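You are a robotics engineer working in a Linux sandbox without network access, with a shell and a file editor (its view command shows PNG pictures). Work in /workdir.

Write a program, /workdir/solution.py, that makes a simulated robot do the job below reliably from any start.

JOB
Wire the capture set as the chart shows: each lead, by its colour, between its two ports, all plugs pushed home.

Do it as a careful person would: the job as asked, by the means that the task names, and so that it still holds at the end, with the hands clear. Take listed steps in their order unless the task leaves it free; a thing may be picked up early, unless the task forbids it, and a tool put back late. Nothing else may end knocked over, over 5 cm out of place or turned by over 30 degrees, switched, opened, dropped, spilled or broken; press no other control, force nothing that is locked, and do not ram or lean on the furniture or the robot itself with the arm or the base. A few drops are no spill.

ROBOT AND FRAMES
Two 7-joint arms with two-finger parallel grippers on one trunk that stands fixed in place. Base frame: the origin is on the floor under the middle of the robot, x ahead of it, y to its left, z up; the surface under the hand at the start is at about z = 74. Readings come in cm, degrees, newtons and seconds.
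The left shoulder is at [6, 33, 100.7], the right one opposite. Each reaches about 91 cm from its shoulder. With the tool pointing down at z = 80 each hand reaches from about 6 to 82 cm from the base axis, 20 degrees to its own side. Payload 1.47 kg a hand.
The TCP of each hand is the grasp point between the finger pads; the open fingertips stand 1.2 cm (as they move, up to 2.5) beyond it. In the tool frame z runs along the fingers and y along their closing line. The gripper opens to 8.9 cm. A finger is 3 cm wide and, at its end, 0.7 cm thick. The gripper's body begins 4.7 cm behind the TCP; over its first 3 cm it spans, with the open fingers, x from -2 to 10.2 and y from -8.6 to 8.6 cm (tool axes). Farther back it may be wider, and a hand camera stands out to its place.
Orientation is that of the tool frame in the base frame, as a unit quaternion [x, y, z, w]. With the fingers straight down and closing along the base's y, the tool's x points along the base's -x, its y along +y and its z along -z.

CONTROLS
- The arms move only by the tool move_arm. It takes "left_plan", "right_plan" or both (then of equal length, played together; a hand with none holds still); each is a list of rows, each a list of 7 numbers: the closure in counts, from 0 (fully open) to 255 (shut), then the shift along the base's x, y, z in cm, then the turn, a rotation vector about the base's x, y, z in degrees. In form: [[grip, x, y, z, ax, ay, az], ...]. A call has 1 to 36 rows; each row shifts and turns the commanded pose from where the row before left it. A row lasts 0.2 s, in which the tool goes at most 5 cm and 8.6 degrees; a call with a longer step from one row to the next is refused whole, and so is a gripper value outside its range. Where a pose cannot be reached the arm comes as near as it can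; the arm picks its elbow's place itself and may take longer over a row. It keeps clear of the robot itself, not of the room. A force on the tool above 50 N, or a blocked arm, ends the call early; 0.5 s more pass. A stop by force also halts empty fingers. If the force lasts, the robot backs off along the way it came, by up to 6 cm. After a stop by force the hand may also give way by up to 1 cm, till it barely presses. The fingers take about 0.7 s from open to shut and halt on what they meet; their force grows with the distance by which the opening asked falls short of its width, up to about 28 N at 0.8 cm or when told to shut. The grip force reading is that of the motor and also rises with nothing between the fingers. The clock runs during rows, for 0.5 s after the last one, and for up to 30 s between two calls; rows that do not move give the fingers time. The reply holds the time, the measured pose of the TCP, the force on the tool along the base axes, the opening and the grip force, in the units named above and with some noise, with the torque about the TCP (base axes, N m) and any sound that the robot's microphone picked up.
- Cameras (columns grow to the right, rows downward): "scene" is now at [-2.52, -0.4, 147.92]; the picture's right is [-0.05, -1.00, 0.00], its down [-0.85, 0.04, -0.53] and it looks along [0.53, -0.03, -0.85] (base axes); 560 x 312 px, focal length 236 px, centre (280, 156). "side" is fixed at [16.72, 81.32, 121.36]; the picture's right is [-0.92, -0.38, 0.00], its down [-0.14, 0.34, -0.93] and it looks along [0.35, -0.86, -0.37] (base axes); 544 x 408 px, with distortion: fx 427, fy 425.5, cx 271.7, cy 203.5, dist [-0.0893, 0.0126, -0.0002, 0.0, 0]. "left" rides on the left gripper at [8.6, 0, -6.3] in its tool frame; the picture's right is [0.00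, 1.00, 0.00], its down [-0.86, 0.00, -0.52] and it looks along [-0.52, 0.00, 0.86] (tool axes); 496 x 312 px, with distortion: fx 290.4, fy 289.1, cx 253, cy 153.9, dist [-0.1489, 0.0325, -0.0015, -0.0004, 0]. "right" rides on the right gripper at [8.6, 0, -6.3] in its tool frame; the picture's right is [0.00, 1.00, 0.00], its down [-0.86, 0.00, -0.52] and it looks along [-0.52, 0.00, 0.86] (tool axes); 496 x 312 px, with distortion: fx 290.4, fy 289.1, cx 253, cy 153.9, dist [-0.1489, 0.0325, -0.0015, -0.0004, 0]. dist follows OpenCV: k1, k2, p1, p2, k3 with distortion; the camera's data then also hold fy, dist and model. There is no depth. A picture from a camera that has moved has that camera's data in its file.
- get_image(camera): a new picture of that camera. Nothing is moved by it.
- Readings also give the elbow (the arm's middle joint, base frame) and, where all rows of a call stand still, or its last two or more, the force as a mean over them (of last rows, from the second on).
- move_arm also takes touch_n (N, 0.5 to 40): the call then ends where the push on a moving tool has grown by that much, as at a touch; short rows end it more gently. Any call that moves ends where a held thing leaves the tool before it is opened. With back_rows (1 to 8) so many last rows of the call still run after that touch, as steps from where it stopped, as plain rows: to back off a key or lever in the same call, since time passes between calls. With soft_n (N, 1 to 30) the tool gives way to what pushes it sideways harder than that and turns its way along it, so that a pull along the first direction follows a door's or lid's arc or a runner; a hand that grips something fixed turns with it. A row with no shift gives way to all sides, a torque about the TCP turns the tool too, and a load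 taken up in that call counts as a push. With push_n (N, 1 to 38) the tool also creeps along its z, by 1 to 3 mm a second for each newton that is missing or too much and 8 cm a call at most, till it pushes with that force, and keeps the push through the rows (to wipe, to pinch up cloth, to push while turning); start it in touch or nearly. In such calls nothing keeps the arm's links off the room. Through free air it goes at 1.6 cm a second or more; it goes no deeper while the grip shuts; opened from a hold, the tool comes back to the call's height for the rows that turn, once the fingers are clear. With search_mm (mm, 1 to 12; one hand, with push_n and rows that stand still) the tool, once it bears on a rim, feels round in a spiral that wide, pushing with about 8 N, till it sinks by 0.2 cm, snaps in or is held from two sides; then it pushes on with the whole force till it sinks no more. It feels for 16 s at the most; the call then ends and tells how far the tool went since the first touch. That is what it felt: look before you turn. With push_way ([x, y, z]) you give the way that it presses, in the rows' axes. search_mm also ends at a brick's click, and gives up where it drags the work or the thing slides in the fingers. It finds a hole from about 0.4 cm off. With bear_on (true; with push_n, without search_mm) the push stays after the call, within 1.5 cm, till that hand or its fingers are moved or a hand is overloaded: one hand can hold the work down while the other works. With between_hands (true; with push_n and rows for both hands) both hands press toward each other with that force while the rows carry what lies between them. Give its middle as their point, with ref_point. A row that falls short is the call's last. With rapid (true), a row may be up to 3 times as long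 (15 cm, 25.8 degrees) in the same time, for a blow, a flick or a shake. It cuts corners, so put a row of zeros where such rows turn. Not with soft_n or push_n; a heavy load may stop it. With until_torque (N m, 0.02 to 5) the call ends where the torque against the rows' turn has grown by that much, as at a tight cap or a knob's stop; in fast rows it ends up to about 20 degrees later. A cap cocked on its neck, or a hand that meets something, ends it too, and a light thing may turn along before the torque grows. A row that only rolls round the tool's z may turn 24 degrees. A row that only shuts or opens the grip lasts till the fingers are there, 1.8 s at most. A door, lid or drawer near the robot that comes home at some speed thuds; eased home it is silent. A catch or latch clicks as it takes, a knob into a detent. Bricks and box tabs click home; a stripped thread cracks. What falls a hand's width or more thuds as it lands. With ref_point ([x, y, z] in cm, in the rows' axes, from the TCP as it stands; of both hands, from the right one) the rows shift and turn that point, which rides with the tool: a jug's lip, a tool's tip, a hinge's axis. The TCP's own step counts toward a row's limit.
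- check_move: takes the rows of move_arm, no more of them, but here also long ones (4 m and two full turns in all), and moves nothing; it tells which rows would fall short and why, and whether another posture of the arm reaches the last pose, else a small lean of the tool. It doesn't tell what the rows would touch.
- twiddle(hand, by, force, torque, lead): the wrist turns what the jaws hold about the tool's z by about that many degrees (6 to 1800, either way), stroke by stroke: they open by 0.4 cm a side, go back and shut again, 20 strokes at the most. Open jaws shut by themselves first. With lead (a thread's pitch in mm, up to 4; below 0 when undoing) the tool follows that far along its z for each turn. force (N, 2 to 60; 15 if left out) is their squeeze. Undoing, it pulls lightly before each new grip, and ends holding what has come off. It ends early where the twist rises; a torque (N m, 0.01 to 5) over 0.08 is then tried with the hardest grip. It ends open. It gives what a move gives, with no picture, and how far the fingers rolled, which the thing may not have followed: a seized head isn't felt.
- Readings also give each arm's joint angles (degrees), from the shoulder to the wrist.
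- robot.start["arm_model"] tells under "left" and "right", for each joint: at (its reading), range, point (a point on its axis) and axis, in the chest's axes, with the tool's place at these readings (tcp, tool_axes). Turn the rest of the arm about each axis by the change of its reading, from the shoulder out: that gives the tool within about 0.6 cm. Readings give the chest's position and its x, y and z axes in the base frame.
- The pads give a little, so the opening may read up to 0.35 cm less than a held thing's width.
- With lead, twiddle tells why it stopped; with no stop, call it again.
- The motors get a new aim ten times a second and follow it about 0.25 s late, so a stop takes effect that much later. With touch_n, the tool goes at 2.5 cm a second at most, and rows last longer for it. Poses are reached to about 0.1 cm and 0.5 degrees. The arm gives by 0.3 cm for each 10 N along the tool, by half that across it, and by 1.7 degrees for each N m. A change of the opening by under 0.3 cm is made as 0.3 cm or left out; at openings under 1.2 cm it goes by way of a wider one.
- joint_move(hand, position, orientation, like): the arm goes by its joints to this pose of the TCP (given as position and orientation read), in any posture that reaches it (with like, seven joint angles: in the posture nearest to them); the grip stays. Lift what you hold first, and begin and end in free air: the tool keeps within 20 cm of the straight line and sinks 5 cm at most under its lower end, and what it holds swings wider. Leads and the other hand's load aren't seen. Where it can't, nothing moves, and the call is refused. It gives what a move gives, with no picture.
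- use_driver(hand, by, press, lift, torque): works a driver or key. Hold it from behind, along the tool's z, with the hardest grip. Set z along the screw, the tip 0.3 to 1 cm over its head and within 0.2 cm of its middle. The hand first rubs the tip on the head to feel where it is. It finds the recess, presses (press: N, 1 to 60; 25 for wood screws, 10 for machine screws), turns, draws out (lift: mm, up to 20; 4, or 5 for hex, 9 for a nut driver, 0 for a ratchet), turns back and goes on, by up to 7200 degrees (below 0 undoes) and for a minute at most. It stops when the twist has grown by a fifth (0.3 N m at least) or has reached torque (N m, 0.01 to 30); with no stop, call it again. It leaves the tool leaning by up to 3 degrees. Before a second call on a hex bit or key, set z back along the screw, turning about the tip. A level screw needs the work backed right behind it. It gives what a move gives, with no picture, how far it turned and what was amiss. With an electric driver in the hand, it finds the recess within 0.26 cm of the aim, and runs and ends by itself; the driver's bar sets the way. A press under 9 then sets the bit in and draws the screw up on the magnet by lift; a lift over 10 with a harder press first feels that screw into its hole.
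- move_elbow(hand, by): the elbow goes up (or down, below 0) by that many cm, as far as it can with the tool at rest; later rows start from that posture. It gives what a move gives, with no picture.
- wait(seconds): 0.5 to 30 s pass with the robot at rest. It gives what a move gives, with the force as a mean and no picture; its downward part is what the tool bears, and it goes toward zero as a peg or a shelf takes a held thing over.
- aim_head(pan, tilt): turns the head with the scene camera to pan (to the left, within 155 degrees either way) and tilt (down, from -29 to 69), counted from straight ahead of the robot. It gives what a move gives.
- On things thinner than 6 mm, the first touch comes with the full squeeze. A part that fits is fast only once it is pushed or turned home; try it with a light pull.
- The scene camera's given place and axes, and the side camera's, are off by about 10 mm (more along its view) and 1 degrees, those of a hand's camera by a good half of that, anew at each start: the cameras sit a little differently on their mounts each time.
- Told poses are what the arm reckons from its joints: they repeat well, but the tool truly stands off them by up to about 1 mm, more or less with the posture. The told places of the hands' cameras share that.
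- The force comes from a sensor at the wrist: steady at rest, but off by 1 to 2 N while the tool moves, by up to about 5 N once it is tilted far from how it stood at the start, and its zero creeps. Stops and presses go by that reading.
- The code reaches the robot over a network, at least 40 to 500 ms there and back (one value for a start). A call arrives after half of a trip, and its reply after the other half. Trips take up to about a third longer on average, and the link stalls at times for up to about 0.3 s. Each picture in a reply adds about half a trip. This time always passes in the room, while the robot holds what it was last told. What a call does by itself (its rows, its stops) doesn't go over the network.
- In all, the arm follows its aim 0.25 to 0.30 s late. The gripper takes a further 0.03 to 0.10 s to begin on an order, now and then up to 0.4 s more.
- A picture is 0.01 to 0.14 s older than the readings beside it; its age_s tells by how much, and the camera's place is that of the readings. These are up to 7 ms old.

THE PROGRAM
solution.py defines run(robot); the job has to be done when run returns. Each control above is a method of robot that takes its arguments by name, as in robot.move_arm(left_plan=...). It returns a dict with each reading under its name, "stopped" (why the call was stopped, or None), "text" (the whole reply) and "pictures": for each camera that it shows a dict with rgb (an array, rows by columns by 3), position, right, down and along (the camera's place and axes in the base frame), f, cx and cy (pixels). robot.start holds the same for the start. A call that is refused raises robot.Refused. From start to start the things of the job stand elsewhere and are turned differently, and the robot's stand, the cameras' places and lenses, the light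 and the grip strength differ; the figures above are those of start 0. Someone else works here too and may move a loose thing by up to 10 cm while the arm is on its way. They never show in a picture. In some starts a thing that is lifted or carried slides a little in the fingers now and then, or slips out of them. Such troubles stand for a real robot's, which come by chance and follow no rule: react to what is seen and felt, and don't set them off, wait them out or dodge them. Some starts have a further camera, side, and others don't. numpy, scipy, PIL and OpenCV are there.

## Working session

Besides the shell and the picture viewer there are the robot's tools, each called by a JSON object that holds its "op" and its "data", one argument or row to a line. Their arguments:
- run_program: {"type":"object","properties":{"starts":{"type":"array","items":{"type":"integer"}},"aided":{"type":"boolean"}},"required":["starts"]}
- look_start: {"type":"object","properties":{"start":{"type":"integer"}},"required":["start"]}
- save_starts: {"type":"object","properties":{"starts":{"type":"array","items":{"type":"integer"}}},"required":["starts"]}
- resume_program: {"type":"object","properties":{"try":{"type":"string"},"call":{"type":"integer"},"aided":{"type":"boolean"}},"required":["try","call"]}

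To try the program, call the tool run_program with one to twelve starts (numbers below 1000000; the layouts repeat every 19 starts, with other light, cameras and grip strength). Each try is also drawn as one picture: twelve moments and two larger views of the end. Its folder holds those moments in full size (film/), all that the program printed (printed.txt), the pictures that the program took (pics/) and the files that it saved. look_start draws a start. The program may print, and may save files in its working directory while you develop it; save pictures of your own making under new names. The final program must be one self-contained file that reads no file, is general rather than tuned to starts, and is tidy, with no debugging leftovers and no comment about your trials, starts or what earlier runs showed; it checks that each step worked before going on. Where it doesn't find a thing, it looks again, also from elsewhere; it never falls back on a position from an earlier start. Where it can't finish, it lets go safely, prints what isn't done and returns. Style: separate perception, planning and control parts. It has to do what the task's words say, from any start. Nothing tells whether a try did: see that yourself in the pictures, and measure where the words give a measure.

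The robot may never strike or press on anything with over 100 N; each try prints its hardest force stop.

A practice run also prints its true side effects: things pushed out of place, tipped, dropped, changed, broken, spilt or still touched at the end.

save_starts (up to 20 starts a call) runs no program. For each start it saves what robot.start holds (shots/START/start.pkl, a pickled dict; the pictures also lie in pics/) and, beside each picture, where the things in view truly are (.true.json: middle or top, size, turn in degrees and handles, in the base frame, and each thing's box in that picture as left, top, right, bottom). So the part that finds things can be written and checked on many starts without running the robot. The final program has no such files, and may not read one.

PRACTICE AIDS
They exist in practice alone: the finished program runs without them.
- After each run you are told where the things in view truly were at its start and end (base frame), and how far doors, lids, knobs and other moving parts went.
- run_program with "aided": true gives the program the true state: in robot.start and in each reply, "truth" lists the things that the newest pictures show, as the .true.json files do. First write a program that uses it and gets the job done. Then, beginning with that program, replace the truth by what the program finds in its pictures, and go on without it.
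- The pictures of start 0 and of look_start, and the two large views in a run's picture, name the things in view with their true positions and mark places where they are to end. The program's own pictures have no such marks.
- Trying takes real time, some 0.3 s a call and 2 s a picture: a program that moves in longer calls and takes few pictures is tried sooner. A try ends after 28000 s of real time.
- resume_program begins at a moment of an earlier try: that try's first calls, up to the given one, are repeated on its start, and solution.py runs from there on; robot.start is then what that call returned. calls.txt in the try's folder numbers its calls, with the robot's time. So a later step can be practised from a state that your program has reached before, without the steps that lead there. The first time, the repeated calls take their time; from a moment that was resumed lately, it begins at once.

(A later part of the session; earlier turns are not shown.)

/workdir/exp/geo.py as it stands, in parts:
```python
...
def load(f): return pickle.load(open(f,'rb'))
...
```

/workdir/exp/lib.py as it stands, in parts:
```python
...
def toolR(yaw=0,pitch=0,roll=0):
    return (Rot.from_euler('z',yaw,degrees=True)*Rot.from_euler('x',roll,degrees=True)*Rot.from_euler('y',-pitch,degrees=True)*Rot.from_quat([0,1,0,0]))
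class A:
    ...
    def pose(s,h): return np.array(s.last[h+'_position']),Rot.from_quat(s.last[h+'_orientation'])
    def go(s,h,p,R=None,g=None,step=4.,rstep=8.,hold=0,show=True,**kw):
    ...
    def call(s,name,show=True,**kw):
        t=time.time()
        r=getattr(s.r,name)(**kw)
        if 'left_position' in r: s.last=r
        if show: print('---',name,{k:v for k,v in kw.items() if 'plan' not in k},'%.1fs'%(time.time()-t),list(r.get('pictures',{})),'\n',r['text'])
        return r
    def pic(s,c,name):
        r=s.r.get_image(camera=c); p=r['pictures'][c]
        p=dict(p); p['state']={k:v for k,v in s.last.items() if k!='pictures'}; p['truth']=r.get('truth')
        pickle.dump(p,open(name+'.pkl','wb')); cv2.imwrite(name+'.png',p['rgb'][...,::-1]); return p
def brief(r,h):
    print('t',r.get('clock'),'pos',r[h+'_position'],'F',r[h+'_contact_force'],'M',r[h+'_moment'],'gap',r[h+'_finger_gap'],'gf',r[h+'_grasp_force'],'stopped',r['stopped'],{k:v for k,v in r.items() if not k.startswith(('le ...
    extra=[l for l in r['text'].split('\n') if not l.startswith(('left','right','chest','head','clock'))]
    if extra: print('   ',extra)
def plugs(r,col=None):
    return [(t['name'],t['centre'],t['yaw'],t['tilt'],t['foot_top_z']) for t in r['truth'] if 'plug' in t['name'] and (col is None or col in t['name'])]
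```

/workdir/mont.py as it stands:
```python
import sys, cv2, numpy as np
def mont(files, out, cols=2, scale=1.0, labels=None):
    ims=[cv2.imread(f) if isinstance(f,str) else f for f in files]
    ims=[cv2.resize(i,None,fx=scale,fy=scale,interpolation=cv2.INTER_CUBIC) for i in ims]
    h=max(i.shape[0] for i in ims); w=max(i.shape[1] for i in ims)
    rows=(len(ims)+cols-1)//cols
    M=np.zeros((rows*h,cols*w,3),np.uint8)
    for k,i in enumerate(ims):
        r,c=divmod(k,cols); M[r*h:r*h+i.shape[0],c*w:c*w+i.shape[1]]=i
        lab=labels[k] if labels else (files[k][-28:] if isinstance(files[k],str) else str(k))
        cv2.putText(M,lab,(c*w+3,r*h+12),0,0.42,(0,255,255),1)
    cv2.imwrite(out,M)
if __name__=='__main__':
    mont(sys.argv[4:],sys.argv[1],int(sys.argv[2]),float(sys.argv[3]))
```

View /workdir/runs/006_start0/film.png

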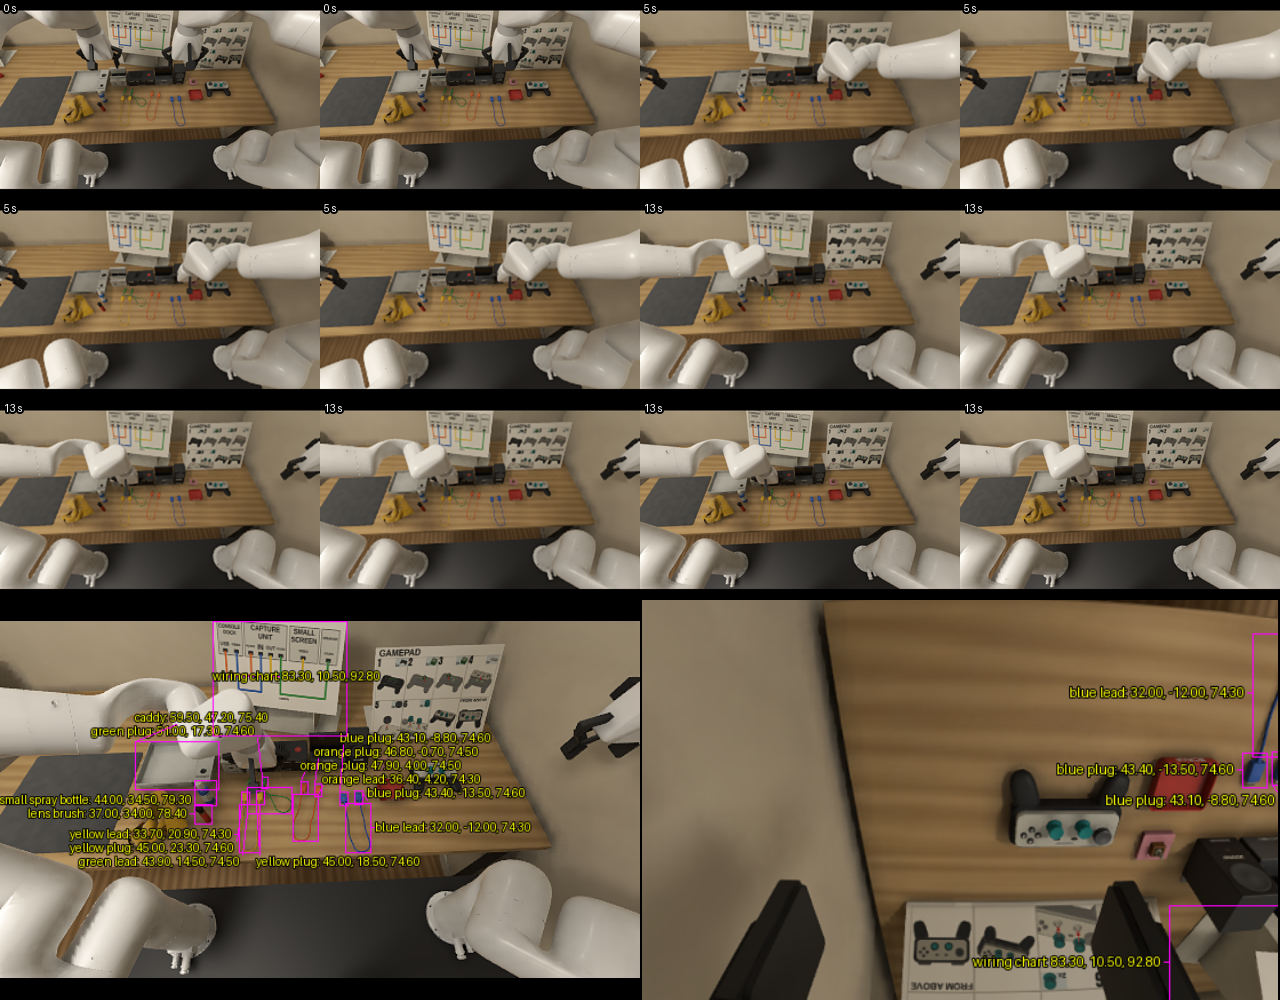

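```bash
cd /workdir; cat >> exp/lib.py <<'E'
def fk(m,q):
    R=np.eye(3); t=np.zeros(3); pts=[]; axs=[]
    for a,p,d in zip(m['axis'],m['point'],np.radians(np.array(q)-m['at'])):
        a=np.array(a)/np.linalg.norm(a); p=np.array(p)
        pts.append(R@p+t); axs.append(R@a)
        Q=Rot.from_rotvec(a*d).as_matrix(); t=R@(p-Q@p)+t; R=R@Q
    return R@m['tcp']+t, R@np.array(m['tool_axes']).T, np.array(pts), np.array(axs)
def ik(m,p,R,q0,chest):
    from scipy.optimize import least_squares
    def res(q):
        P,Q,_,_=fk(m,q)
        return np.r_[P+chest-p, Rot.from_matrix(Q@R.as_matrix().T).as_rotvec(degrees=True)*.3, q[2]*.02,(q-q0)*1e-4]
    lo,hi=np.array(m['range']).T
    r=least_squares(res,q0,bounds=(lo+3,hi-3)); return r.x,np.abs(r.fun[:6]).max()
E
cat > t1.py <<'E'
import sys; sys.path.insert(0,'exp')
from lib import *
np.set_printoptions(precision=1,suppress=True,linewidth=200)
for s in (0,4):
  st=pickle.load(open(f'shots/{s}/start.pkl','rb')); ch=np.array(st['chest position'])
  for h,sg in (('left',1),('right',-1)):
    m=st['arm_model'][h]
    for p,pt in (([30,44*sg,118],0),([40,10*sg,108],-20),([40,0,108],-20),([40,-10*sg,108],-20),([53,28*sg,79.6],15),([53,0,79.6],15),([30,15*sg,77],15)):
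        q,e=ik(m,np.array(p),toolR(0,pt),np.array([20,0,0,100,0,80,-150.]),ch)
        print(h,p,q,round(e,2),fk(m,q)[2][3]+ch)
E
python3 t1.py
```

```text
left [30, 44, 118] [  37.   -47.4  -29.2  111.4  -22.6  110.6 -172. ] 0.02 [ -7.2  46.1 123.9]
left [40, 10, 108] [  28.2    1.7    0.    95.1    9.5  100.8 -151.5] 0.0 [ 11.4  30.1 129.8]
left [40, 0, 108] [  37.5   13.     0.    81.3   12.3  101.5 -141.7] 0.0 [ 15.3  25.9 128.1]
left [40, -10, 108] [  44.8   30.1    0.    56.8   14.6  106.9 -132.6] 0.0 [ 19.6  19.4 123.4]
left [53, 28, 79.6] [   5.8   11.5   -0.   141.1   -6.9   12.5 -167.7] 0.0 [ 16.9  31.9 128.4]
left [53, 0, 79.6] [  36.6   26.9   -0.   115.1  -19.7   27.3 -126.7] 0.0 [ 20.4  22.3 124.5]
left [30, 15, 77] [ 32.1  -7.8   0.  168.8 -52.1  10.  -97.2] 0.0 [  7.   32.3 130.4]
right [30, -44, 118] [  37.   -47.4  -29.2  111.4  -22.6  110.6 -172. ] 0.02 [ -7.2 -46.2 123.9]
right [40, -10, 108] [  28.2    1.7    0.    95.1    9.5  100.8 -151.5] 0.0 [ 11.4 -30.1 129.8]
right [40, 0, 108] [  37.5   13.     0.    81.3   12.3  101.5 -141.7] 0.0 [ 15.3 -25.9 128.1]
right [40, 10, 108] [  44.8   30.1    0.    56.8   14.6  107.  -132.6] 0.0 [ 19.6 -19.4 123.4]
right [53, -28, 79.6] [   5.8   11.5   -0.   141.1   -6.9   12.5 -167.7] 0.0 [ 16.9 -31.9 128.4]
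right [53, 0, 79.6] [  36.6   26.9   -0.   115.1  -19.7   27.3 -126.7] 0.0 [ 20.4 -22.3 124.5]
right [30, -15, 77] [ 32.1  -7.8   0.  168.8 -52.1  10.  -97.2] 0.0 [  7.  -32.4 130.5]
left [30, 44, 118] [  37.   -47.4  -29.2  111.4  -22.6  110.5 -172. ] 0.02 [ -7.2  46.2 123.9]
left [40, 10, 108] [  28.2    1.7    0.    95.1    9.5  100.8 -151.5] 0.0 [ 11.4  30.1 129.9]
left [40, 0, 108] [  37.5   13.     0.    81.3   12.3  101.5 -141.7] 0.0 [ 15.3  25.9 128.1]
left [40, -10, 108] [  44.8   30.2    0.    56.8   14.6  106.9 -132.6] 0.0 [ 19.7  19.4 123.4]
left [53, 28, 79.6] [   5.8   11.5   -0.   141.1   -6.9   12.5 -167.7] 0.0 [ 17.   31.9 128.4]
left [53, 0, 79.6] [  36.6   26.9   -0.   115.1  -19.7   27.3 -126.7] 0.0 [ 20.4  22.3 124.5]
left [30, 15, 77] [ 32.1  -7.7   0.  168.7 -52.2  10.  -97.1] 0.0 [  7.1  32.3 130.5]
right [30, -44, 118] [  37.   -47.4  -29.2  111.4  -22.6  110.6 -172. ] 0.02 [ -7.2 -46.2 123.9]
right [40, -10, 108] [  28.2    1.7    0.    95.2    9.5  100.8 -151.5] 0.0 [ 11.4 -30.1 129.9]
right [40, 0, 108] [  37.5   13.     0.    81.4   12.3  101.5 -141.7] 0.0 [ 15.3 -25.9 128.1]
right [40, 10, 108] [  44.8   30.1    0.    57.    14.6  106.9 -132.6] 0.0 [ 19.6 -19.4 123.5]
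right [53, -28, 79.6] [   5.8   11.6   -0.   141.1   -6.9   12.5 -167.7] 0.0 [ 17.  -31.9 128.4]
right [53, 0, 79.6] [  36.6   26.9   -0.   115.1  -19.7   27.2 -126.7] 0.0 [ 20.4 -22.3 124.5]
right [30, -15, 77] [ 32.   -7.7   0.  168.8 -52.3  10.  -97. ] 0.0 [  7.1 -32.3 130.5]
```

```bash
cd /workdir; cat > exp/proto.py <<'E'
PORTY={'orange':(28.45,17.55),'blue':(23.65,13.35),'yellow':(9.15,-4.25),'green':(4.95,-14.5)}
DIM={'orange':(1.7,1.1,3.9,0.9),'blue':(2.1,1.2,3.9,0.9),'yellow':(2.1,1.2,3.9,0.9),'green':(1.2,1.2,4.4,1.4)}
SG={'left':1,'right':-1}
def cnt(gap): return float(np.interp(gap,[0,1.56,2.63,3.67,5.38,8.87],[253,210,180,150,100,0]))
class P(A):
    def __init__(s,robot):
        super().__init__(robot); s.k=0; s.active=None
    def home(s,h):
        p,R=s.pose(h)
        if p[2]<100: s.go(h,[p[0],p[1],100],show=False)
        try: s.call('joint_move',hand=h,position=[34,38*SG[h],116],orientation=list(toolR(25*SG[h],0).as_quat()),like=[50,-30,-35,110,-20,90,-140],show=False)
        except s.r.Refused as e: print('refused',e)
    def use(s,h):
        if s.active!=h and s.active: s.home(s.active)
        s.active=h
    def mv(s,h,p,R=None,**kw):
        r=s.go(h,p,R,show=False,**kw)
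        if r['stopped'] and 'touch_n' not in kw: print('STOP',h,p,r['stopped'])
        return r
    def survey(s,h):
        s.use(h); p,R=s.pose(h)
        if p[2]<95: s.mv(h,[p[0],p[1],95])
        s.mv(h,[40+s.o[0],6+s.o[1],108],toolR(0,-28),g=0,hold=1)
        s.k+=1; s.T=s.pic(h,'s%02d'%s.k)['truth']
        print(s.k,[(t['name'][:2],*np.round(np.array(t['centre'])-[*s.o,0],1).tolist(),t['yaw']+90,t['tilt']) for t in s.T if 'plug' in t['name']])
    def loose(s,c): return [t for t in s.T if t['name']==c+' plug' and t['centre'][2]<76.5]
    def reach(s,h,p,R): return np.linalg.norm(np.array(p)-24.7*R.as_matrix()[:,2]-[6,33*SG[h],100.7])
    def tcp(s,c,centre,yaw):
        w,hh,L,tip=DIM[c]; u=np.array([np.cos(np.radians(yaw)),np.sin(np.radians(yaw)),0])
        return np.array(centre)+u*(L/2-tip-2.35)+[0,0,2.95-hh/2]
    def grab(s,h,c,t):
        yaw=t['yaw']+90; yaw=(yaw+180)%360-180
        if h=='left' and yaw<-70: yaw+=360
        if h=='right' and yaw>70: yaw-=360
        ce=np.array(t['centre']); ce[2]=74+DIM[c][1]/2
        p=s.tcp(c,ce,yaw); g=cnt(DIM[c][0]+1.2)
        s.mv(h,p+[0,0,14],toolR(yaw/2,0),g=g)
        s.mv(h,p+[0,0,8],toolR(yaw,15),g=g)
        s.mv(h,p+[0,0,2],toolR(yaw,15),step=2)
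        r=s.mv(h,p,toolR(yaw,15),step=.5,touch_n=5); 
        if r['stopped']: brief(r,h)
        r=s.call('move_arm',**{h+'_plan':[[255,0,0,0,0,0,0]]*2},show=False); s.g[h]=255; print('gap',r[h+'_finger_gap'])
        s.mv(h,p+[0,0,9],step=2); s.yaw=yaw
    def insert(s,h,c,y):
        w,hh,L,tip=DIM[c]
        home=s.tcp(c,[55+s.o[0]+tip-L/2,y+s.o[1],77.35],0)
        pre=home-[tip+.4,0,0]
        p,_=s.pose(h)
        s.mv(h,(p+pre+[-3,0,7])/2,toolR(s.yaw/2,15),step=2.5)
        s.mv(h,pre+[-3,0,7],toolR(0,15),step=2.5)
        s.mv(h,pre+[-1,0,0],toolR(0,15),step=2)
        s.mv(h,pre,toolR(0,15),step=.5,hold=1)
        q=s.pic(h,'i%02d'%s.k); print(plugs(q,c))
        r=s.call('move_arm',**{h+'_plan':[[255,0,0,0,0,0,0]]*3},push_n=25,push_way=[1,0,0],search_mm=5,show=False); brief(r,h)
        if 'heard' not in r:
            r=s.call('move_arm',**{h+'_plan':[[255,0,0,0,0,0,0]]*8},push_n=30,push_way=[1,0,0],show=False); brief(r,h)
            f=-r[h+'_contact_force'][0]
            s.call('move_arm',**{h+'_plan':[[255,-f*.055/3,0,0,0,0,0]]*3},show=False); brief(s.last,h)
        print('home',home)
        g=cnt(w+.8); s.g[h]=g
        s.call('move_arm',**{h+'_plan':[[g,0,0,0,0,0,0]]*2},show=False)
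        p,_=s.pose(h); s.mv(h,p+[-1,0,4],step=1.5); s.mv(h,p+[-5,0,12])
    def wire(s,c):
        for k in range(2):
            L=sorted(s.loose(c),key=lambda t:-t['centre'][1])
            if not L: print('no plug',c); return
            right=c in('yellow','green')
            if k==0: t=L[-1] if right else L[0]; y=PORTY[c][1] if right else PORTY[c][0]
            else: t=L[0]; y=PORTY[c][0] if right else PORTY[c][1]
            cost=lambda h:max(s.reach(h,np.array(t['centre'])+[0,0,2],toolR(t['yaw']+90,15)),s.reach(h,[53+s.o[0],y+s.o[1],79.6],toolR(0,15)))
            h=min(SG,key=cost); print('==',c,k,h,cost(h))
            s.use(h); s.grab(h,c,t); s.insert(h,c,y); s.survey(h)
def offset(robot):
    REF={'lens brush':(37,34),'red scrap tray':(45,-24.5),'worn stick module':(56,-25),'small spray bottle':(44,34.5)}
    for t in robot.start['truth']:
        if t['name'] in REF: return np.array(t['centre'][:2])-REF[t['name']]
E
cat exp/lib.py exp/proto.py > solution.py; cat >> solution.py <<'E'
def run(robot):
    a=P(robot); a.o=offset(robot)
    a.home('left'); a.home('right'); print(a.last['text'])
    a.survey('right')
    for c in ('yellow','orange','green','blue'): a.wire(c)
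    a.home(a.active)
E
```

```text
(no output)
```

{"op": "run_program", "data": {
  "starts": [1,9],
  "aided": true
}}

```text
start 1: the program ran to its end; ended at 241 s after 156 calls; force stops 0; side effects: cap yellow lead is still touched; picture: runs/007_start1/film.png
truly, at the start (base frame, cm): orange lead middle [34.4, -4.0, 74.3]; orange plug middle [44.0, 2.4, 74.5], turned -69.0 degrees; orange plug middle [45.7, -2.1, 74.5], turned -69.0 degrees; blue lead middle [34.0, -16.3, 74.3]; blue plug middle [43.0, -9.0, 74.6], turned -63.0 degrees; blue plug middle [45.2, -13.3, 74.6], turned -63.0 degrees; yellow lead middle [35.5, 29.7, 74.3]; yellow plug middle [46.8, 27.3, 74.6], turned -114.0 degrees; yellow plug middle [44.8, 22.9, 74.6], turned -114.0 degrees; green lead middle [35.5, 7.8, 74.3]; green plug middle [46.0, 13.0, 74.6], turned -75.0 degrees; green plug middle [47.2, 8.4, 74.6], turned -75.0 degrees; red scrap tray middle [45.0, -24.5, 75.0], turned -90.0 degrees; lens brush middle [37.0, 34.0, 78.4], turned -90.0 degrees; worn stick module middle [56.0, -25.0, 76.0], turned -90.0 degrees; small spray bottle middle [44.0, 34.5, 79.3], turned -90.0 degrees
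truly, at the end (base frame, cm): orange lead middle [42.5, 22.9, 75.0]; orange plug middle [53.9, 28.4, 77.3], turned -89.0 degrees; orange plug middle [53.0, 17.5, 74.5], turned -93.0 degrees; blue lead middle [40.5, 13.7, 75.1]; blue plug middle [53.9, 13.3, 77.3], turned -90.0 degrees; blue plug middle [43.1, 1.5, 74.6], turned -151.0 degrees; yellow lead middle [30.9, -41.1, 111.3]; yellow plug middle [32.2, -40.3, 99.3], turned -136.0 degrees; yellow plug middle [29.3, -42.9, 101.2], turned -98.0 degrees; green lead middle [44.1, -3.3, 76.5]; green plug middle [54.2, 4.9, 77.2], turned -90.0 degrees; green plug middle [54.2, -14.4, 77.2], turned -91.0 degrees; lens brush middle [37.0, 34.0, 78.4], turned -90.0 degrees; small spray bottle middle [44.0, 34.5, 79.3], turned -90.0 degrees; thumb cap middle [50.1, -38.1, 78.1], turned -90.0 degrees; thumb cap middle [50.1, -41.9, 78.1], turned -90.0 degrees
 gf 0.1 stopped stopped in row 4 (left hand): the force on the tool changed by as much as was asked; the commanded pose now lies on the row's line, as far along as the tool got {}
    ["stopped in row 4 (left hand): the force on the tool changed by as much as was asked; the commanded pose now lies on the row's line, as far along as the tool got"]
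gap 2.08
[('blue plug', [52.5, 23.7, 76.1], -86.0, 78, [75.1, 77.1]), ('blue plug', [43.1, 1.5, 74.6], -151.0, 90, [74.0, 75.2])]
t 204.5 pos [53.25, 23.8, 80.59] F [-1.3, 0.0, 0.8] M [0.06, 0.04, 0.03] gap 2.08 gf 27.5 stopped stopped in row 3 (left hand): it sank and bears again, or is held from two sides; the commanded pose is now the measured one {'the left tool went since the first touch': [1.35, 0.19, 0.99]}
    ['the left tool went since the first touch: [1.35, 0.19, 0.99]', 'stopped in row 3 (left hand): it sank and bears again, or is held from two sides; the commanded pose is now the measured one']
t 206.7 pos [53.34, 23.81, 80.6] F [-30.5, 1.6, 15.3] M [0.07, 0.52, 0.04] gap 2.08 gf 28.0 stopped None {}
t 207.9 pos [53.04, 23.77, 80.57] F [0.5, 0.0, -0.5] M [0.0, 0.08, -0.01] gap 2.08 gf 27.6 stopped None {}
home [52.65 23.65 79.7 ]
8 [('or', 53.9, 28.4, 77.3, 1.0, 87), ('or', 53.0, 17.5, 74.5, -3.0, 90), ('bl', 52.9, 23.4, 74.6, 15.0, 90), ('bl', 43.1, 1.5, 74.6, -61.0, 90), ('ye', 32.2, -40.3, 99.3, -46.0, 20), ('ye', 29.3, -42.9, 101.2, -8.0, 14), ('gr', 54.2, 4.9, 77.2, 0.0, 90), ('gr', 54.2, -14.4, 77.2, -1.0, 90)]
== blue 1 left 45.19594357137397
gap 2.11
[('blue plug', [52.6, 13.3, 77.3], -89.0, 89, [76.7, 78.0]), ('blue plug', [43.1, 1.5, 74.6], -151.0, 90, [74.0, 75.2])]
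t 232.4 pos [52.79, 13.29, 79.76] F [-1.7, -0.1, -0.4] M [0.02, -0.03, 0.02] gap 2.08 gf 27.5 stopped stopped in row 3 (left hand): it sank and bears again, or is held from two sides; the commanded pose is now the measured one {'the left tool went since the first touch': [0.85, -0.04, 0.18], 'heard': 'snap'}
    ['the left tool went since the first touch: [0.85, -0.04, 0.18]', 'heard: snap', 'stopped in row 3 (left hand): it sank and bears again, or is held from two sides; the commanded pose is now the measured one']
home [52.65 13.35 79.7 ]
9 [('or', 53.9, 28.4, 77.3, 1.0, 87), ('or', 53.0, 17.5, 74.5, -3.0, 90), ('bl', 53.9, 13.3, 77.3, 0.0, 86), ('bl', 43.1, 1.5, 74.6, -61.0, 90), ('ye', 32.2, -40.3, 99.3, -46.0, 20), ('ye', 29.3, -42.9, 101.2, -8.0, 14), ('gr', 54.2, 4.9, 77.2, 0.0, 90), ('gr', 54.2, -14.4, 77.2, -1.0, 90)]

start 9: the program ran to its end; ended at 353 s after 160 calls; force stops 0; side effects: none; picture: runs/007_start9/film.png
truly, at the start (base frame, cm): orange lead middle [41.1, 7.9, 74.3]; orange plug middle [52.4, 5.2, 74.5], turned -112.0 degrees; orange plug middle [50.2, 1.0, 74.5], turned -118.0 degrees; blue lead middle [38.4, -1.8, 74.3]; blue plug middle [49.5, -5.0, 74.6], turned -118.0 degrees; blue plug middle [47.3, -9.2, 74.6], turned -118.0 degrees; yellow lead middle [38.7, 24.8, 74.3]; yellow plug middle [49.8, 28.2, 74.6], turned -85.0 degrees; yellow plug middle [50.2, 23.4, 74.6], turned -85.0 degrees; green lead middle [36.7, 14.9, 74.4]; green plug middle [48.1, 18.8, 74.6], turned -81.0 degrees; green plug middle [48.2, 14.1, 74.6], turned -82.0 degrees; lens brush middle [37.0, 34.0, 78.4], turned -90.0 degrees; small spray bottle middle [44.0, 34.5, 79.3], turned -90.0 degrees; red scrap tray middle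 [45.0, -24.5, 75.0], turned -90.0 degrees; worn stick module middle [56.0, -25.0, 76.0], turned -90.0 degrees
truly, at the end (base frame, cm): orange lead middle [43.0, 22.3, 75.7]; orange plug middle [53.9, 28.4, 77.1], turned -91.0 degrees; orange plug middle [53.9, 17.5, 77.3], turned -90.0 degrees; blue lead middle [42.0, 18.3, 75.5]; blue plug middle [53.4, 23.6, 77.3], turned -90.0 degrees; blue plug middle [52.3, 12.9, 74.8], turned -100.0 degrees; yellow lead middle [45.2, 11.1, 77.5]; yellow plug middle [43.1, 17.8, 75.0], turned -120.0 degrees; yellow plug middle [48.2, 24.2, 75.0], turned 40.0 degrees; green lead middle [43.7, -3.8, 75.6]; green plug middle [53.6, 5.0, 77.2], turned -92.0 degrees; green plug middle [54.2, -14.5, 77.2], turned -91.0 degrees; lens brush middle [37.0, 34.0, 78.4], turned -90.0 degrees; small spray bottle middle [44.0, 34.5, 79.3], turned -90.0 degrees; thumb cap middle [50.1, -38.1, 78.1], turned -90.0 degrees; thumb cap middle [50.1, -41.9, 78.1], turned -90.0 degrees
.0, 16.4, 74.6, 66.0, 90), ('ye', 53.9, -4.2, 77.2, -2.0, 89), ('gr', 53.6, 4.9, 77.2, 1.0, 91), ('gr', 54.2, -14.5, 77.2, 0.0, 90)]
== blue 0 left 51.55586320364308
gap 2.11
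[('blue plug', [52.7, 23.6, 77.1], -94.0, 91, [76.2, 78.0]), ('blue plug', [53.2, -1.2, 74.8], -137.0, 79, [73.8, 75.8])]
t 288.1 pos [52.57, 23.53, 80.53] F [-3.0, -0.2, 2.0] M [0.01, -0.07, 0.0] gap 2.16 gf 26.1 stopped stopped in row 3 (left hand): it sank and bears again, or is held from two sides; the commanded pose is now the measured one {'the left tool went since the first touch': [0.83, -0.05, 0.83]}
    ['the left tool went since the first touch: [0.83, -0.05, 0.83]', 'stopped in row 3 (left hand): it sank and bears again, or is held from two sides; the commanded pose is now the measured one']
t 290.8 pos [53.31, 23.41, 80.32] F [-27.5, -2.6, 4.8] M [0.52, 0.34, 0.14] gap 2.11 gf 26.2 stopped None {}
t 292.5 pos [53.22, 23.43, 80.36] F [2.2, -2.3, -3.6] M [0.15, -0.18, -0.05] gap 2.11 gf 25.5 stopped None {}
home [52.65 23.65 79.7 ]
8 [('or', 53.9, 28.5, 77.1, -1.0, 93), ('or', 53.9, 17.5, 77.3, -1.0, 87), ('bl', 53.4, 23.5, 77.3, 2.0, 86), ('bl', 53.1, -1.2, 74.8, -42.0, 81), ('ye', 42.9, 18.2, 75.0, -1.0, 90), ('ye', 49.6, 25.7, 76.5, -85.0, 61), ('gr', 53.6, 5.0, 77.2, -2.0, 90), ('gr', 54.2, -14.5, 77.2, -1.0, 90)]
== blue 1 left 51.85368154895647
gap 2.09
[('blue plug', [53.4, 23.5, 77.3], -88.0, 86, [76.6, 78.0]), ('blue plug', [52.9, 13.4, 77.6], -90.0, 81, [76.7, 78.5])]
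t 335.7 pos [52.32, 13.34, 80.15] F [-2.6, 0.2, 0.9] M [0.04, -0.06, 0.0] gap 2.11 gf 25.8 stopped stopped in row 3 (left hand): it sank and bears again, or is held from two sides; the commanded pose is now the measured one {'the left tool went since the first touch': [0.44, 0.06, 0.5]}
    ['the left tool went since the first touch: [0.44, 0.06, 0.5]', 'stopped in row 3 (left hand): it sank and bears again, or is held from two sides; the commanded pose is now the measured one']
t 338.4 pos [52.8, 13.3, 79.92] F [-28.0, 5.3, 9.8] M [0.05, 0.41, 0.2] gap 2.11 gf 26.0 stopped None {}
t 340.1 pos [52.69, 13.33, 79.84] F [2.8, -2.4, -5.7] M [0.2, -0.07, -0.01] gap 2.09 gf 26.1 stopped None {}
home [52.65 13.35 79.7 ]
9 [('or', 53.9, 28.4, 77.1, -1.0, 93), ('or', 53.9, 17.5, 77.3, 0.0, 88), ('bl', 53.4, 23.6, 77.3, 0.0, 87), ('bl', 52.3, 12.9, 74.8, -10.0, 78), ('ye', 43.1, 17.8, 75.0, -30.0, 90), ('ye', 48.2, 24.2, 75.0, 130.0, 90), ('gr', 53.6, 5.0, 77.2, -2.0, 91), ('gr', 54.2, -14.5, 77.2, -1.0, 90)]
```

```bash
cd /workdir; ls runs
```

```text
002_start0
003_start0
004_start0
005_start0
006_start0
007_start1
007_start9
```

```bash
cd /workdir; ls -l --time-style=full-iso runs/007_start*/printed.txt runs/007_start*/film.png; for s in 1 9; do grep -v '^    ' runs/007_start$s/printed.txt | sed 's/stopped stopped in row.*measured one//; s/stopped stopped in row.*tool got/TOUCH/' | cut -c1-330 | tail -n +18; done;  python3 mont.py v/a.png 3 1.3 runs/007_start1/s0?.png;  python3 mont.py v/b.png 3 1.3 runs/007_start9/s0?.png
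```

```text
-rw-r--r-- 1 agent agent 1515153 1970-01-01 00:00:00.000000000 +0000 runs/007_start1/film.png
-rw-r--r-- 1 agent agent    9863 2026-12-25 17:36:35.700952106 +0000 runs/007_start1/printed.txt
-rw-r--r-- 1 agent agent 1553276 1970-01-01 00:00:00.000000000 +0000 runs/007_start9/film.png
-rw-r--r-- 1 agent agent    9558 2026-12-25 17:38:55.152957988 +0000 runs/007_start9/printed.txt
chest position: [0.01, -0.0, 100.7]
chest axes: [[1.0, -0.0002, 0.0], [0.0002, 1.0, 0.0], [0.0, 0.0, 1.0]]
head pan, tilt: [7.2, 56.5]
1 [('or', 44.0, 2.4, 74.5, 21.0, 90), ('or', 45.7, -2.1, 74.5, 21.0, 90), ('bl', 43.0, -9.0, 74.6, 27.0, 90), ('bl', 45.2, -13.3, 74.6, 27.0, 90), ('ye', 46.8, 27.3, 74.6, -24.0, 90), ('ye', 44.8, 22.9, 74.6, -24.0, 90), ('gr', 46.0, 13.0, 74.6, 15.0, 90), ('gr', 47.2, 8.4, 74.6, 15.0, 90)]
== yellow 0 left 55.17348380614388
gap 2.08
[('yellow plug', [45.7, 21.3, 74.6], -23.0, 90, [74.0, 75.2]), ('yellow plug', [52.5, -4.2, 77.3], -90.0, 90, [76.7, 77.9])]
t 29.4 pos [52.94, -4.32, 79.8] F [-1.0, 0.0, -0.1] M [0.0, 0.02, 0.01] gap 2.08 gf 28.0  {'the left tool went since the first touch': [0.87, -0.05, 0.19], 'heard': 'snap'}
home [52.65 -4.25 79.7 ]
2 [('or', 44.0, 2.4, 74.5, 21.0, 90), ('or', 45.7, -2.1, 74.5, 21.0, 90), ('bl', 43.0, -9.0, 74.6, 27.0, 90), ('bl', 45.2, -13.3, 74.6, 27.0, 90), ('ye', 45.6, 21.3, 74.6, 66.0, 90), ('ye', 53.9, -4.3, 77.3, 0.0, 86), ('gr', 46.0, 13.0, 74.6, 15.0, 90), ('gr', 47.2, 8.4, 74.6, 15.0, 90)]
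== yellow 1 left 47.17386262865084
gap 2.11
[('yellow plug', [52.6, 9.2, 77.4], -90.0, 90, [76.7, 78.0]), ('yellow plug', [53.9, -4.3, 77.3], -91.0, 87, [76.6, 78.0])]
t 56.9 pos [52.91, 9.09, 79.88] F [-1.3, -0.2, -0.3] M [0.03, -0.01, 0.03] gap 2.08 gf 28.2  {'the left tool went since the first touch': [0.89, -0.01, 0.22], 'heard': 'snap'}
home [52.65  9.15 79.7 ]
3 [('or', 44.0, 2.4, 74.5, 21.0, 90), ('or', 45.7, -2.1, 74.5, 21.0, 90), ('bl', 43.0, -9.0, 74.6, 27.0, 90), ('bl', 45.2, -13.3, 74.6, 27.0, 90), ('ye', 53.9, 9.1, 77.3, 0.0, 86), ('ye', 53.9, -4.3, 77.3, -1.0, 87), ('gr', 46.0, 13.0, 74.6, 15.0, 90), ('gr', 47.2, 8.4, 74.6, 15.0, 90)]
== orange 0 left 45.912617931000455
gap 1.73
[('orange plug', [52.6, 28.4, 77.3], -89.0, 90, [76.7, 77.8]), ('orange plug', [48.1, 4.3, 74.8], -133.0, 73, [73.7, 75.9])]
t 82.6 pos [53.01, 28.4, 80.01] F [-1.5, 0.0, 0.2] M [-0.02, 0.02, -0.02] gap 1.68 gf 27.8  {'the left tool went since the first touch': [1.01, -0.03, 0.32], 'heard': 'snap'}
home [52.65 28.45 79.75]
4 [('or', 53.9, 28.4, 77.3, 1.0, 86), ('or', 48.0, 4.3, 74.8, -43.0, 73), ('bl', 43.0, -9.0, 74.6, 27.0, 90), ('bl', 45.2, -13.3, 74.6, 27.0, 90), ('ye', 53.9, 9.2, 77.3, -2.0, 87), ('ye', 53.9, -4.3, 77.3, -1.0, 88), ('gr', 46.0, 13.0, 74.6, 15.0, 90), ('gr', 47.2, 8.4, 74.6, 15.0, 90)]
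== orange 1 left 44.55969553683539
gap 1.68
[('orange plug', [53.9, 28.4, 77.3], -89.0, 86, [76.6, 78.0]), ('orange plug', [52.6, 17.6, 77.5], -90.0, 74, [76.4, 78.6])]
t 112.9 pos [52.66, 17.51, 80.42] F [-2.1, 0.5, 1.5] M [0.01, 0.04, 0.03] gap 1.68 gf 27.8  {'the left tool went since the first touch': [0.76, 0.0, 0.71]}
t 115.1 pos [53.32, 17.48, 80.22] F [-30.4, 5.5, 11.6] M [0.11, 0.61, 0.23] gap 1.73 gf 27.5 stopped None {}
t 116.3 pos [53.08, 17.53, 80.25] F [-0.3, -0.7, -4.0] M [0.05, 0.08, -0.01] gap 1.73 gf 27.7 stopped None {}
home [52.65 17.55 79.75]
5 [('or', 53.9, 28.4, 77.3, 1.0, 87), ('or', 53.0, 17.5, 74.5, -3.0, 90), ('bl', 43.0, -9.0, 74.6, 27.0, 90), ('bl', 45.2, -13.3, 74.6, 27.0, 90), ('ye', 53.9, 9.2, 77.3, -2.0, 87), ('ye', 53.9, -4.3, 77.3, -1.0, 88), ('gr', 46.0, 13.0, 74.6, 15.0, 90), ('gr', 47.2, 8.4, 74.6, 15.0, 90)]
== green 0 right 52.97647519580463
gap 1.2
[('green plug', [45.5, 9.2, 74.6], -26.0, 90, [74.0, 75.2]), ('green plug', [52.4, -14.5, 77.4], -90.0, 90, [76.8, 78.0])]
t 145.7 pos [52.74, -14.46, 79.64] F [-0.8, 0.2, 0.2] M [-0.01, -0.04, -0.02] gap 1.2 gf 27.7  {'the right tool went since the first touch': [1.09, 0.02, 0.09], 'heard': 'snap'}
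home [ 52.65 -14.5   79.7 ]
6 [('or', 53.9, 28.4, 77.3, 1.0, 87), ('or', 53.0, 17.5, 74.5, -3.0, 90), ('bl', 43.0, -9.0, 74.6, 27.0, 90), ('bl', 45.2, -13.3, 74.6, 27.0, 90), ('ye', 43.7, 2.4, 91.9, -76.0, 17), ('ye', 40.3, 1.7, 93.6, -38.0, 12), ('gr', 45.7, 8.6, 74.6, 69.0, 90), ('gr', 54.2, -14.5, 77.2, 0.0, 89)]
== green 1 left 49.43028742893187
gap 1.2
[('green plug', [52.3, 5.0, 77.4], -90.0, 90, [76.7, 78.0]), ('green plug', [54.2, -14.5, 77.2], -90.0, 90, [76.6, 77.8])]
t 174.3 pos [52.8, 4.92, 79.7] F [-0.6, -0.4, -0.9] M [0.01, -0.01, 0.03] gap 1.2 gf 28.2  {'the left tool went since the first touch': [1.16, -0.02, 0.13], 'heard': 'snap'}
home [52.65  4.95 79.7 ]
7 [('or', 53.9, 28.4, 77.3, 1.0, 87), ('or', 53.0, 17.5, 74.5, -3.0, 90), ('bl', 43.0, -9.0, 74.6, 27.0, 90), ('bl', 45.2, -13.3, 74.6, 27.0, 90), ('ye', 32.2, -40.3, 99.3, -47.0, 20), ('ye', 29.3, -42.9, 101.2, -8.0, 14), ('gr', 54.2, 4.9, 77.2, 0.0, 89), ('gr', 54.2, -14.5, 77.2, 0.0, 90)]
== blue 0 left 54.73765229627412
t 187.0 pos [41.85, -9.66, 77.72] F [0.0, -0.1, 1.8] M [0.05, 0.02, 0.0] gap 3.33 gf 0.1 TOUCH {}
gap 2.08
[('blue plug', [52.5, 23.7, 76.1], -86.0, 78, [75.1, 77.1]), ('blue plug', [43.1, 1.5, 74.6], -151.0, 90, [74.0, 75.2])]
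t 204.5 pos [53.25, 23.8, 80.59] F [-1.3, 0.0, 0.8] M [0.06, 0.04, 0.03] gap 2.08 gf 27.5  {'the left tool went since the first touch': [1.35, 0.19, 0.99]}
t 206.7 pos [53.34, 23.81, 80.6] F [-30.5, 1.6, 15.3] M [0.07, 0.52, 0.04] gap 2.08 gf 28.0 stopped None {}
t 207.9 pos [53.04, 23.77, 80.57] F [0.5, 0.0, -0.5] M [0.0, 0.08, -0.01] gap 2.08 gf 27.6 stopped None {}
home [52.65 23.65 79.7 ]
8 [('or', 53.9, 28.4, 77.3, 1.0, 87), ('or', 53.0, 17.5, 74.5, -3.0, 90), ('bl', 52.9, 23.4, 74.6, 15.0, 90), ('bl', 43.1, 1.5, 74.6, -61.0, 90), ('ye', 32.2, -40.3, 99.3, -46.0, 20), ('ye', 29.3, -42.9, 101.2, -8.0, 14), ('gr', 54.2, 4.9, 77.2, 0.0, 90), ('gr', 54.2, -14.4, 77.2, -1.0, 90)]
== blue 1 left 45.19594357137397
gap 2.11
[('blue plug', [52.6, 13.3, 77.3], -89.0, 89, [76.7, 78.0]), ('blue plug', [43.1, 1.5, 74.6], -151.0, 90, [74.0, 75.2])]
t 232.4 pos [52.79, 13.29, 79.76] F [-1.7, -0.1, -0.4] M [0.02, -0.03, 0.02] gap 2.08 gf 27.5  {'the left tool went since the first touch': [0.85, -0.04, 0.18], 'heard': 'snap'}
home [52.65 13.35 79.7 ]
9 [('or', 53.9, 28.4, 77.3, 1.0, 87), ('or', 53.0, 17.5, 74.5, -3.0, 90), ('bl', 53.9, 13.3, 77.3, 0.0, 86), ('bl', 43.1, 1.5, 74.6, -61.0, 90), ('ye', 32.2, -40.3, 99.3, -46.0, 20), ('ye', 29.3, -42.9, 101.2, -8.0, 14), ('gr', 54.2, 4.9, 77.2, 0.0, 90), ('gr', 54.2, -14.4, 77.2, -1.0, 90)]
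chest position: [-0.0, -0.01, 100.7]
chest axes: [[1.0, -0.0002, 0.0], [0.0002, 1.0, 0.0001], [0.0, -0.0001, 1.0]]
head pan, tilt: [15.4, 56.6]
1 [('or', 52.4, 5.2, 74.5, -22.0, 90), ('or', 50.2, 1.0, 74.5, -28.0, 90), ('bl', 49.5, -5.0, 74.6, -28.0, 90), ('bl', 47.3, -9.2, 74.6, -28.0, 90), ('ye', 49.8, 28.2, 74.6, 5.0, 90), ('ye', 50.2, 23.4, 74.6, 5.0, 90), ('gr', 48.1, 18.8, 74.6, 9.0, 90), ('gr', 48.2, 14.1, 74.6, 8.0, 90)]
== yellow 0 left 55.17348380614388
gap 2.11
[('yellow plug', [47.3, 22.4, 74.7], -26.0, 85, [73.9, 75.4]), ('yellow plug', [52.6, -4.2, 77.3], -90.0, 90, [76.7, 77.9])]
t 36.3 pos [52.8, -4.4, 79.8] F [-2.4, -0.1, 0.7] M [0.0, -0.08, -0.01] gap 2.09 gf 25.8  {'the left tool went since the first touch': [0.8, -0.1, 0.16], 'heard': 'snap'}
home [52.65 -4.25 79.7 ]
2 [('or', 52.4, 5.2, 74.5, -22.0, 90), ('or', 50.2, 1.0, 74.5, -28.0, 90), ('bl', 49.5, -5.0, 74.6, -28.0, 90), ('bl', 47.3, -9.2, 74.6, -28.0, 90), ('ye', 47.2, 22.4, 74.7, 64.0, 86), ('ye', 53.9, -4.3, 77.3, 0.0, 87), ('gr', 48.1, 18.7, 74.6, 10.0, 90), ('gr', 48.2, 14.1, 74.6, 8.0, 90)]
== yellow 1 left 47.17386262865084
gap 2.09
[('yellow plug', [52.5, 9.2, 77.4], -90.0, 86, [76.7, 78.2]), ('yellow plug', [53.9, -4.3, 77.3], -91.0, 87, [76.6, 78.0])]
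t 72.9 pos [52.77, 9.08, 80.06] F [-0.1, -0.8, -1.4] M [-0.06, -0.1, -0.04] gap 2.09 gf 25.9  {'the left tool went since the first touch': [0.7, -0.01, 0.38]}
t 75.6 pos [53.32, 9.05, 79.75] F [-27.0, 3.8, 7.4] M [0.02, 0.49, 0.16] gap 2.11 gf 25.6 stopped None {}
t 77.3 pos [53.24, 9.05, 79.69] F [1.0, -1.6, -7.4] M [0.13, 0.0, -0.02] gap 2.09 gf 26.0 stopped None {}
home [52.65  9.15 79.7 ]
3 [('or', 52.4, 5.2, 74.5, -22.0, 90), ('or', 50.2, 1.0, 74.5, -28.0, 90), ('bl', 49.5, -5.0, 74.6, -28.0, 90), ('bl', 47.3, -9.2, 74.6, -28.0, 90), ('ye', 53.5, 9.1, 77.2, 0.0, 91), ('ye', 53.9, -4.3, 77.3, -1.0, 88), ('gr', 48.0, 18.7, 74.6, 8.0, 90), ('gr', 48.2, 14.1, 74.6, 8.0, 90)]
== orange 0 left 47.7867990912413
gap 1.68
[('orange plug', [52.6, 28.4, 77.3], -90.0, 90, [76.7, 77.9]), ('orange plug', [50.6, 3.3, 74.5], -150.0, 90, [74.0, 75.1])]
t 114.3 pos [52.9, 28.35, 79.88] F [-2.3, -0.2, -0.4] M [0.01, -0.09, 0.0] gap 1.68 gf 25.9  {'the left tool went since the first touch': [0.86, -0.06, 0.22], 'heard': 'snap'}
home [52.65 28.45 79.75]
4 [('or', 53.9, 28.4, 77.3, 0.0, 87), ('or', 50.5, 3.3, 74.5, -58.0, 90), ('bl', 49.5, -5.0, 74.6, -28.0, 90), ('bl', 47.3, -9.2, 74.6, -28.0, 90), ('ye', 44.2, 24.1, 74.7, 72.0, 87), ('ye', 53.9, -4.2, 77.2, -2.0, 88), ('gr', 47.8, 19.5, 74.6, 16.0, 90), ('gr', 48.2, 14.1, 74.6, 9.0, 90)]
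== orange 1 left 47.74712886688177
gap 1.73
[('orange plug', [53.9, 28.4, 77.3], -90.0, 87, [76.6, 77.9]), ('orange plug', [52.8, 17.6, 77.2], -90.0, 90, [76.7, 77.8])]
t 150.0 pos [52.93, 17.48, 80.09] F [-3.1, -0.2, 1.2] M [0.02, -0.18, 0.01] gap 1.68 gf 25.6  {'the left tool went since the first touch': [1.12, -0.05, 0.43], 'heard': 'snap'}
home [52.65 17.55 79.75]
5 [('or', 53.9, 28.4, 77.3, 0.0, 87), ('or', 53.9, 17.5, 77.3, 0.0, 86), ('bl', 49.5, -5.0, 74.6, -28.0, 90), ('bl', 47.3, -9.2, 74.6, -28.0, 90), ('ye', 44.2, 24.1, 74.7, 72.0, 87), ('ye', 53.9, -4.2, 77.2, -2.0, 88), ('gr', 47.8, 19.5, 74.6, 16.0, 90), ('gr', 48.2, 14.1, 74.6, 9.0, 90)]
== green 0 right 58.42139195078171
gap 1.2
[('green plug', [44.6, 4.5, 74.6], -37.0, 87, [73.9, 75.3]), ('green plug', [52.4, -14.5, 77.4], -90.0, 91, [76.8, 78.1])]
t 189.2 pos [52.74, -14.44, 79.66] F [-0.8, 0.5, -0.6] M [-0.02, 0.03, -0.01] gap 1.2 gf 25.8  {'the right tool went since the first touch': [1.12, 0.01, 0.13], 'heard': 'snap'}
home [ 52.65 -14.5   79.7 ]
6 [('or', 53.9, 28.4, 77.3, 0.0, 87), ('or', 53.9, 17.5, 77.3, 0.0, 86), ('bl', 49.5, -5.0, 74.6, -28.0, 90), ('bl', 47.3, -9.2, 74.6, -28.0, 90), ('ye', 44.0, 16.4, 74.6, 66.0, 90), ('ye', 53.9, -4.2, 77.2, -2.0, 89), ('gr', 44.6, 4.6, 74.6, 52.0, 87), ('gr', 54.2, -14.5, 77.2, 0.0, 89)]
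== green 1 left 49.43028742893187
gap 1.2
[('green plug', [52.3, 5.0, 77.4], -90.0, 87, [76.7, 78.1]), ('green plug', [54.2, -14.5, 77.2], -90.0, 89, [76.6, 77.8])]
t 240.9 pos [52.22, 5.06, 79.69] F [-3.6, -2.6, -12.0] M [0.02, 0.16, -0.04] gap 1.2 gf 26.2 stopped None {'the left tool went since the first touch': [0.49, 0.18, 0.09]}
t 243.5 pos [52.36, 5.01, 79.77] F [-28.9, 3.0, -1.4] M [0.14, 0.48, 0.08] gap 1.2 gf 26.2 stopped None {}
t 245.2 pos [52.31, 5.06, 79.71] F [1.3, -4.4, -15.2] M [0.02, 0.23, -0.07] gap 1.2 gf 25.8 stopped None {}
home [52.65  4.95 79.7 ]
7 [('or', 53.9, 28.4, 77.3, 0.0, 87), ('or', 53.9, 17.5, 77.3, 0.0, 86), ('bl', 49.5, -5.0, 74.6, -28.0, 90), ('bl', 47.3, -9.2, 74.6, -28.0, 90), ('ye', 44.0, 16.4, 74.6, 66.0, 90), ('ye', 53.9, -4.2, 77.2, -2.0, 89), ('gr', 53.6, 4.9, 77.2, 1.0, 91), ('gr', 54.2, -14.5, 77.2, 0.0, 90)]
== blue 0 left 51.55586320364308
gap 2.11
[('blue plug', [52.7, 23.6, 77.1], -94.0, 91, [76.2, 78.0]), ('blue plug', [53.2, -1.2, 74.8], -137.0, 79, [73.8, 75.8])]
t 288.1 pos [52.57, 23.53, 80.53] F [-3.0, -0.2, 2.0] M [0.01, -0.07, 0.0] gap 2.16 gf 26.1  {'the left tool went since the first touch': [0.83, -0.05, 0.83]}
t 290.8 pos [53.31, 23.41, 80.32] F [-27.5, -2.6, 4.8] M [0.52, 0.34, 0.14] gap 2.11 gf 26.2 stopped None {}
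t 292.5 pos [53.22, 23.43, 80.36] F [2.2, -2.3, -3.6] M [0.15, -0.18, -0.05] gap 2.11 gf 25.5 stopped None {}
home [52.65 23.65 79.7 ]
8 [('or', 53.9, 28.5, 77.1, -1.0, 93), ('or', 53.9, 17.5, 77.3, -1.0, 87), ('bl', 53.4, 23.5, 77.3, 2.0, 86), ('bl', 53.1, -1.2, 74.8, -42.0, 81), ('ye', 42.9, 18.2, 75.0, -1.0, 90), ('ye', 49.6, 25.7, 76.5, -85.0, 61), ('gr', 53.6, 5.0, 77.2, -2.0, 90), ('gr', 54.2, -14.5, 77.2, -1.0, 90)]
== blue 1 left 51.85368154895647
gap 2.09
[('blue plug', [53.4, 23.5, 77.3], -88.0, 86, [76.6, 78.0]), ('blue plug', [52.9, 13.4, 77.6], -90.0, 81, [76.7, 78.5])]
t 335.7 pos [52.32, 13.34, 80.15] F [-2.6, 0.2, 0.9] M [0.04, -0.06, 0.0] gap 2.11 gf 25.8  {'the left tool went since the first touch': [0.44, 0.06, 0.5]}
t 338.4 pos [52.8, 13.3, 79.92] F [-28.0, 5.3, 9.8] M [0.05, 0.41, 0.2] gap 2.11 gf 26.0 stopped None {}
t 340.1 pos [52.69, 13.33, 79.84] F [2.8, -2.4, -5.7] M [0.2, -0.07, -0.01] gap 2.09 gf 26.1 stopped None {}
home [52.65 13.35 79.7 ]
9 [('or', 53.9, 28.4, 77.1, -1.0, 93), ('or', 53.9, 17.5, 77.3, 0.0, 88), ('bl', 53.4, 23.6, 77.3, 0.0, 87), ('bl', 52.3, 12.9, 74.8, -10.0, 78), ('ye', 43.1, 17.8, 75.0, -30.0, 90), ('ye', 48.2, 24.2, 75.0, 130.0, 90), ('gr', 53.6, 5.0, 77.2, -2.0, 91), ('gr', 54.2, -14.5, 77.2, -1.0, 90)]
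```

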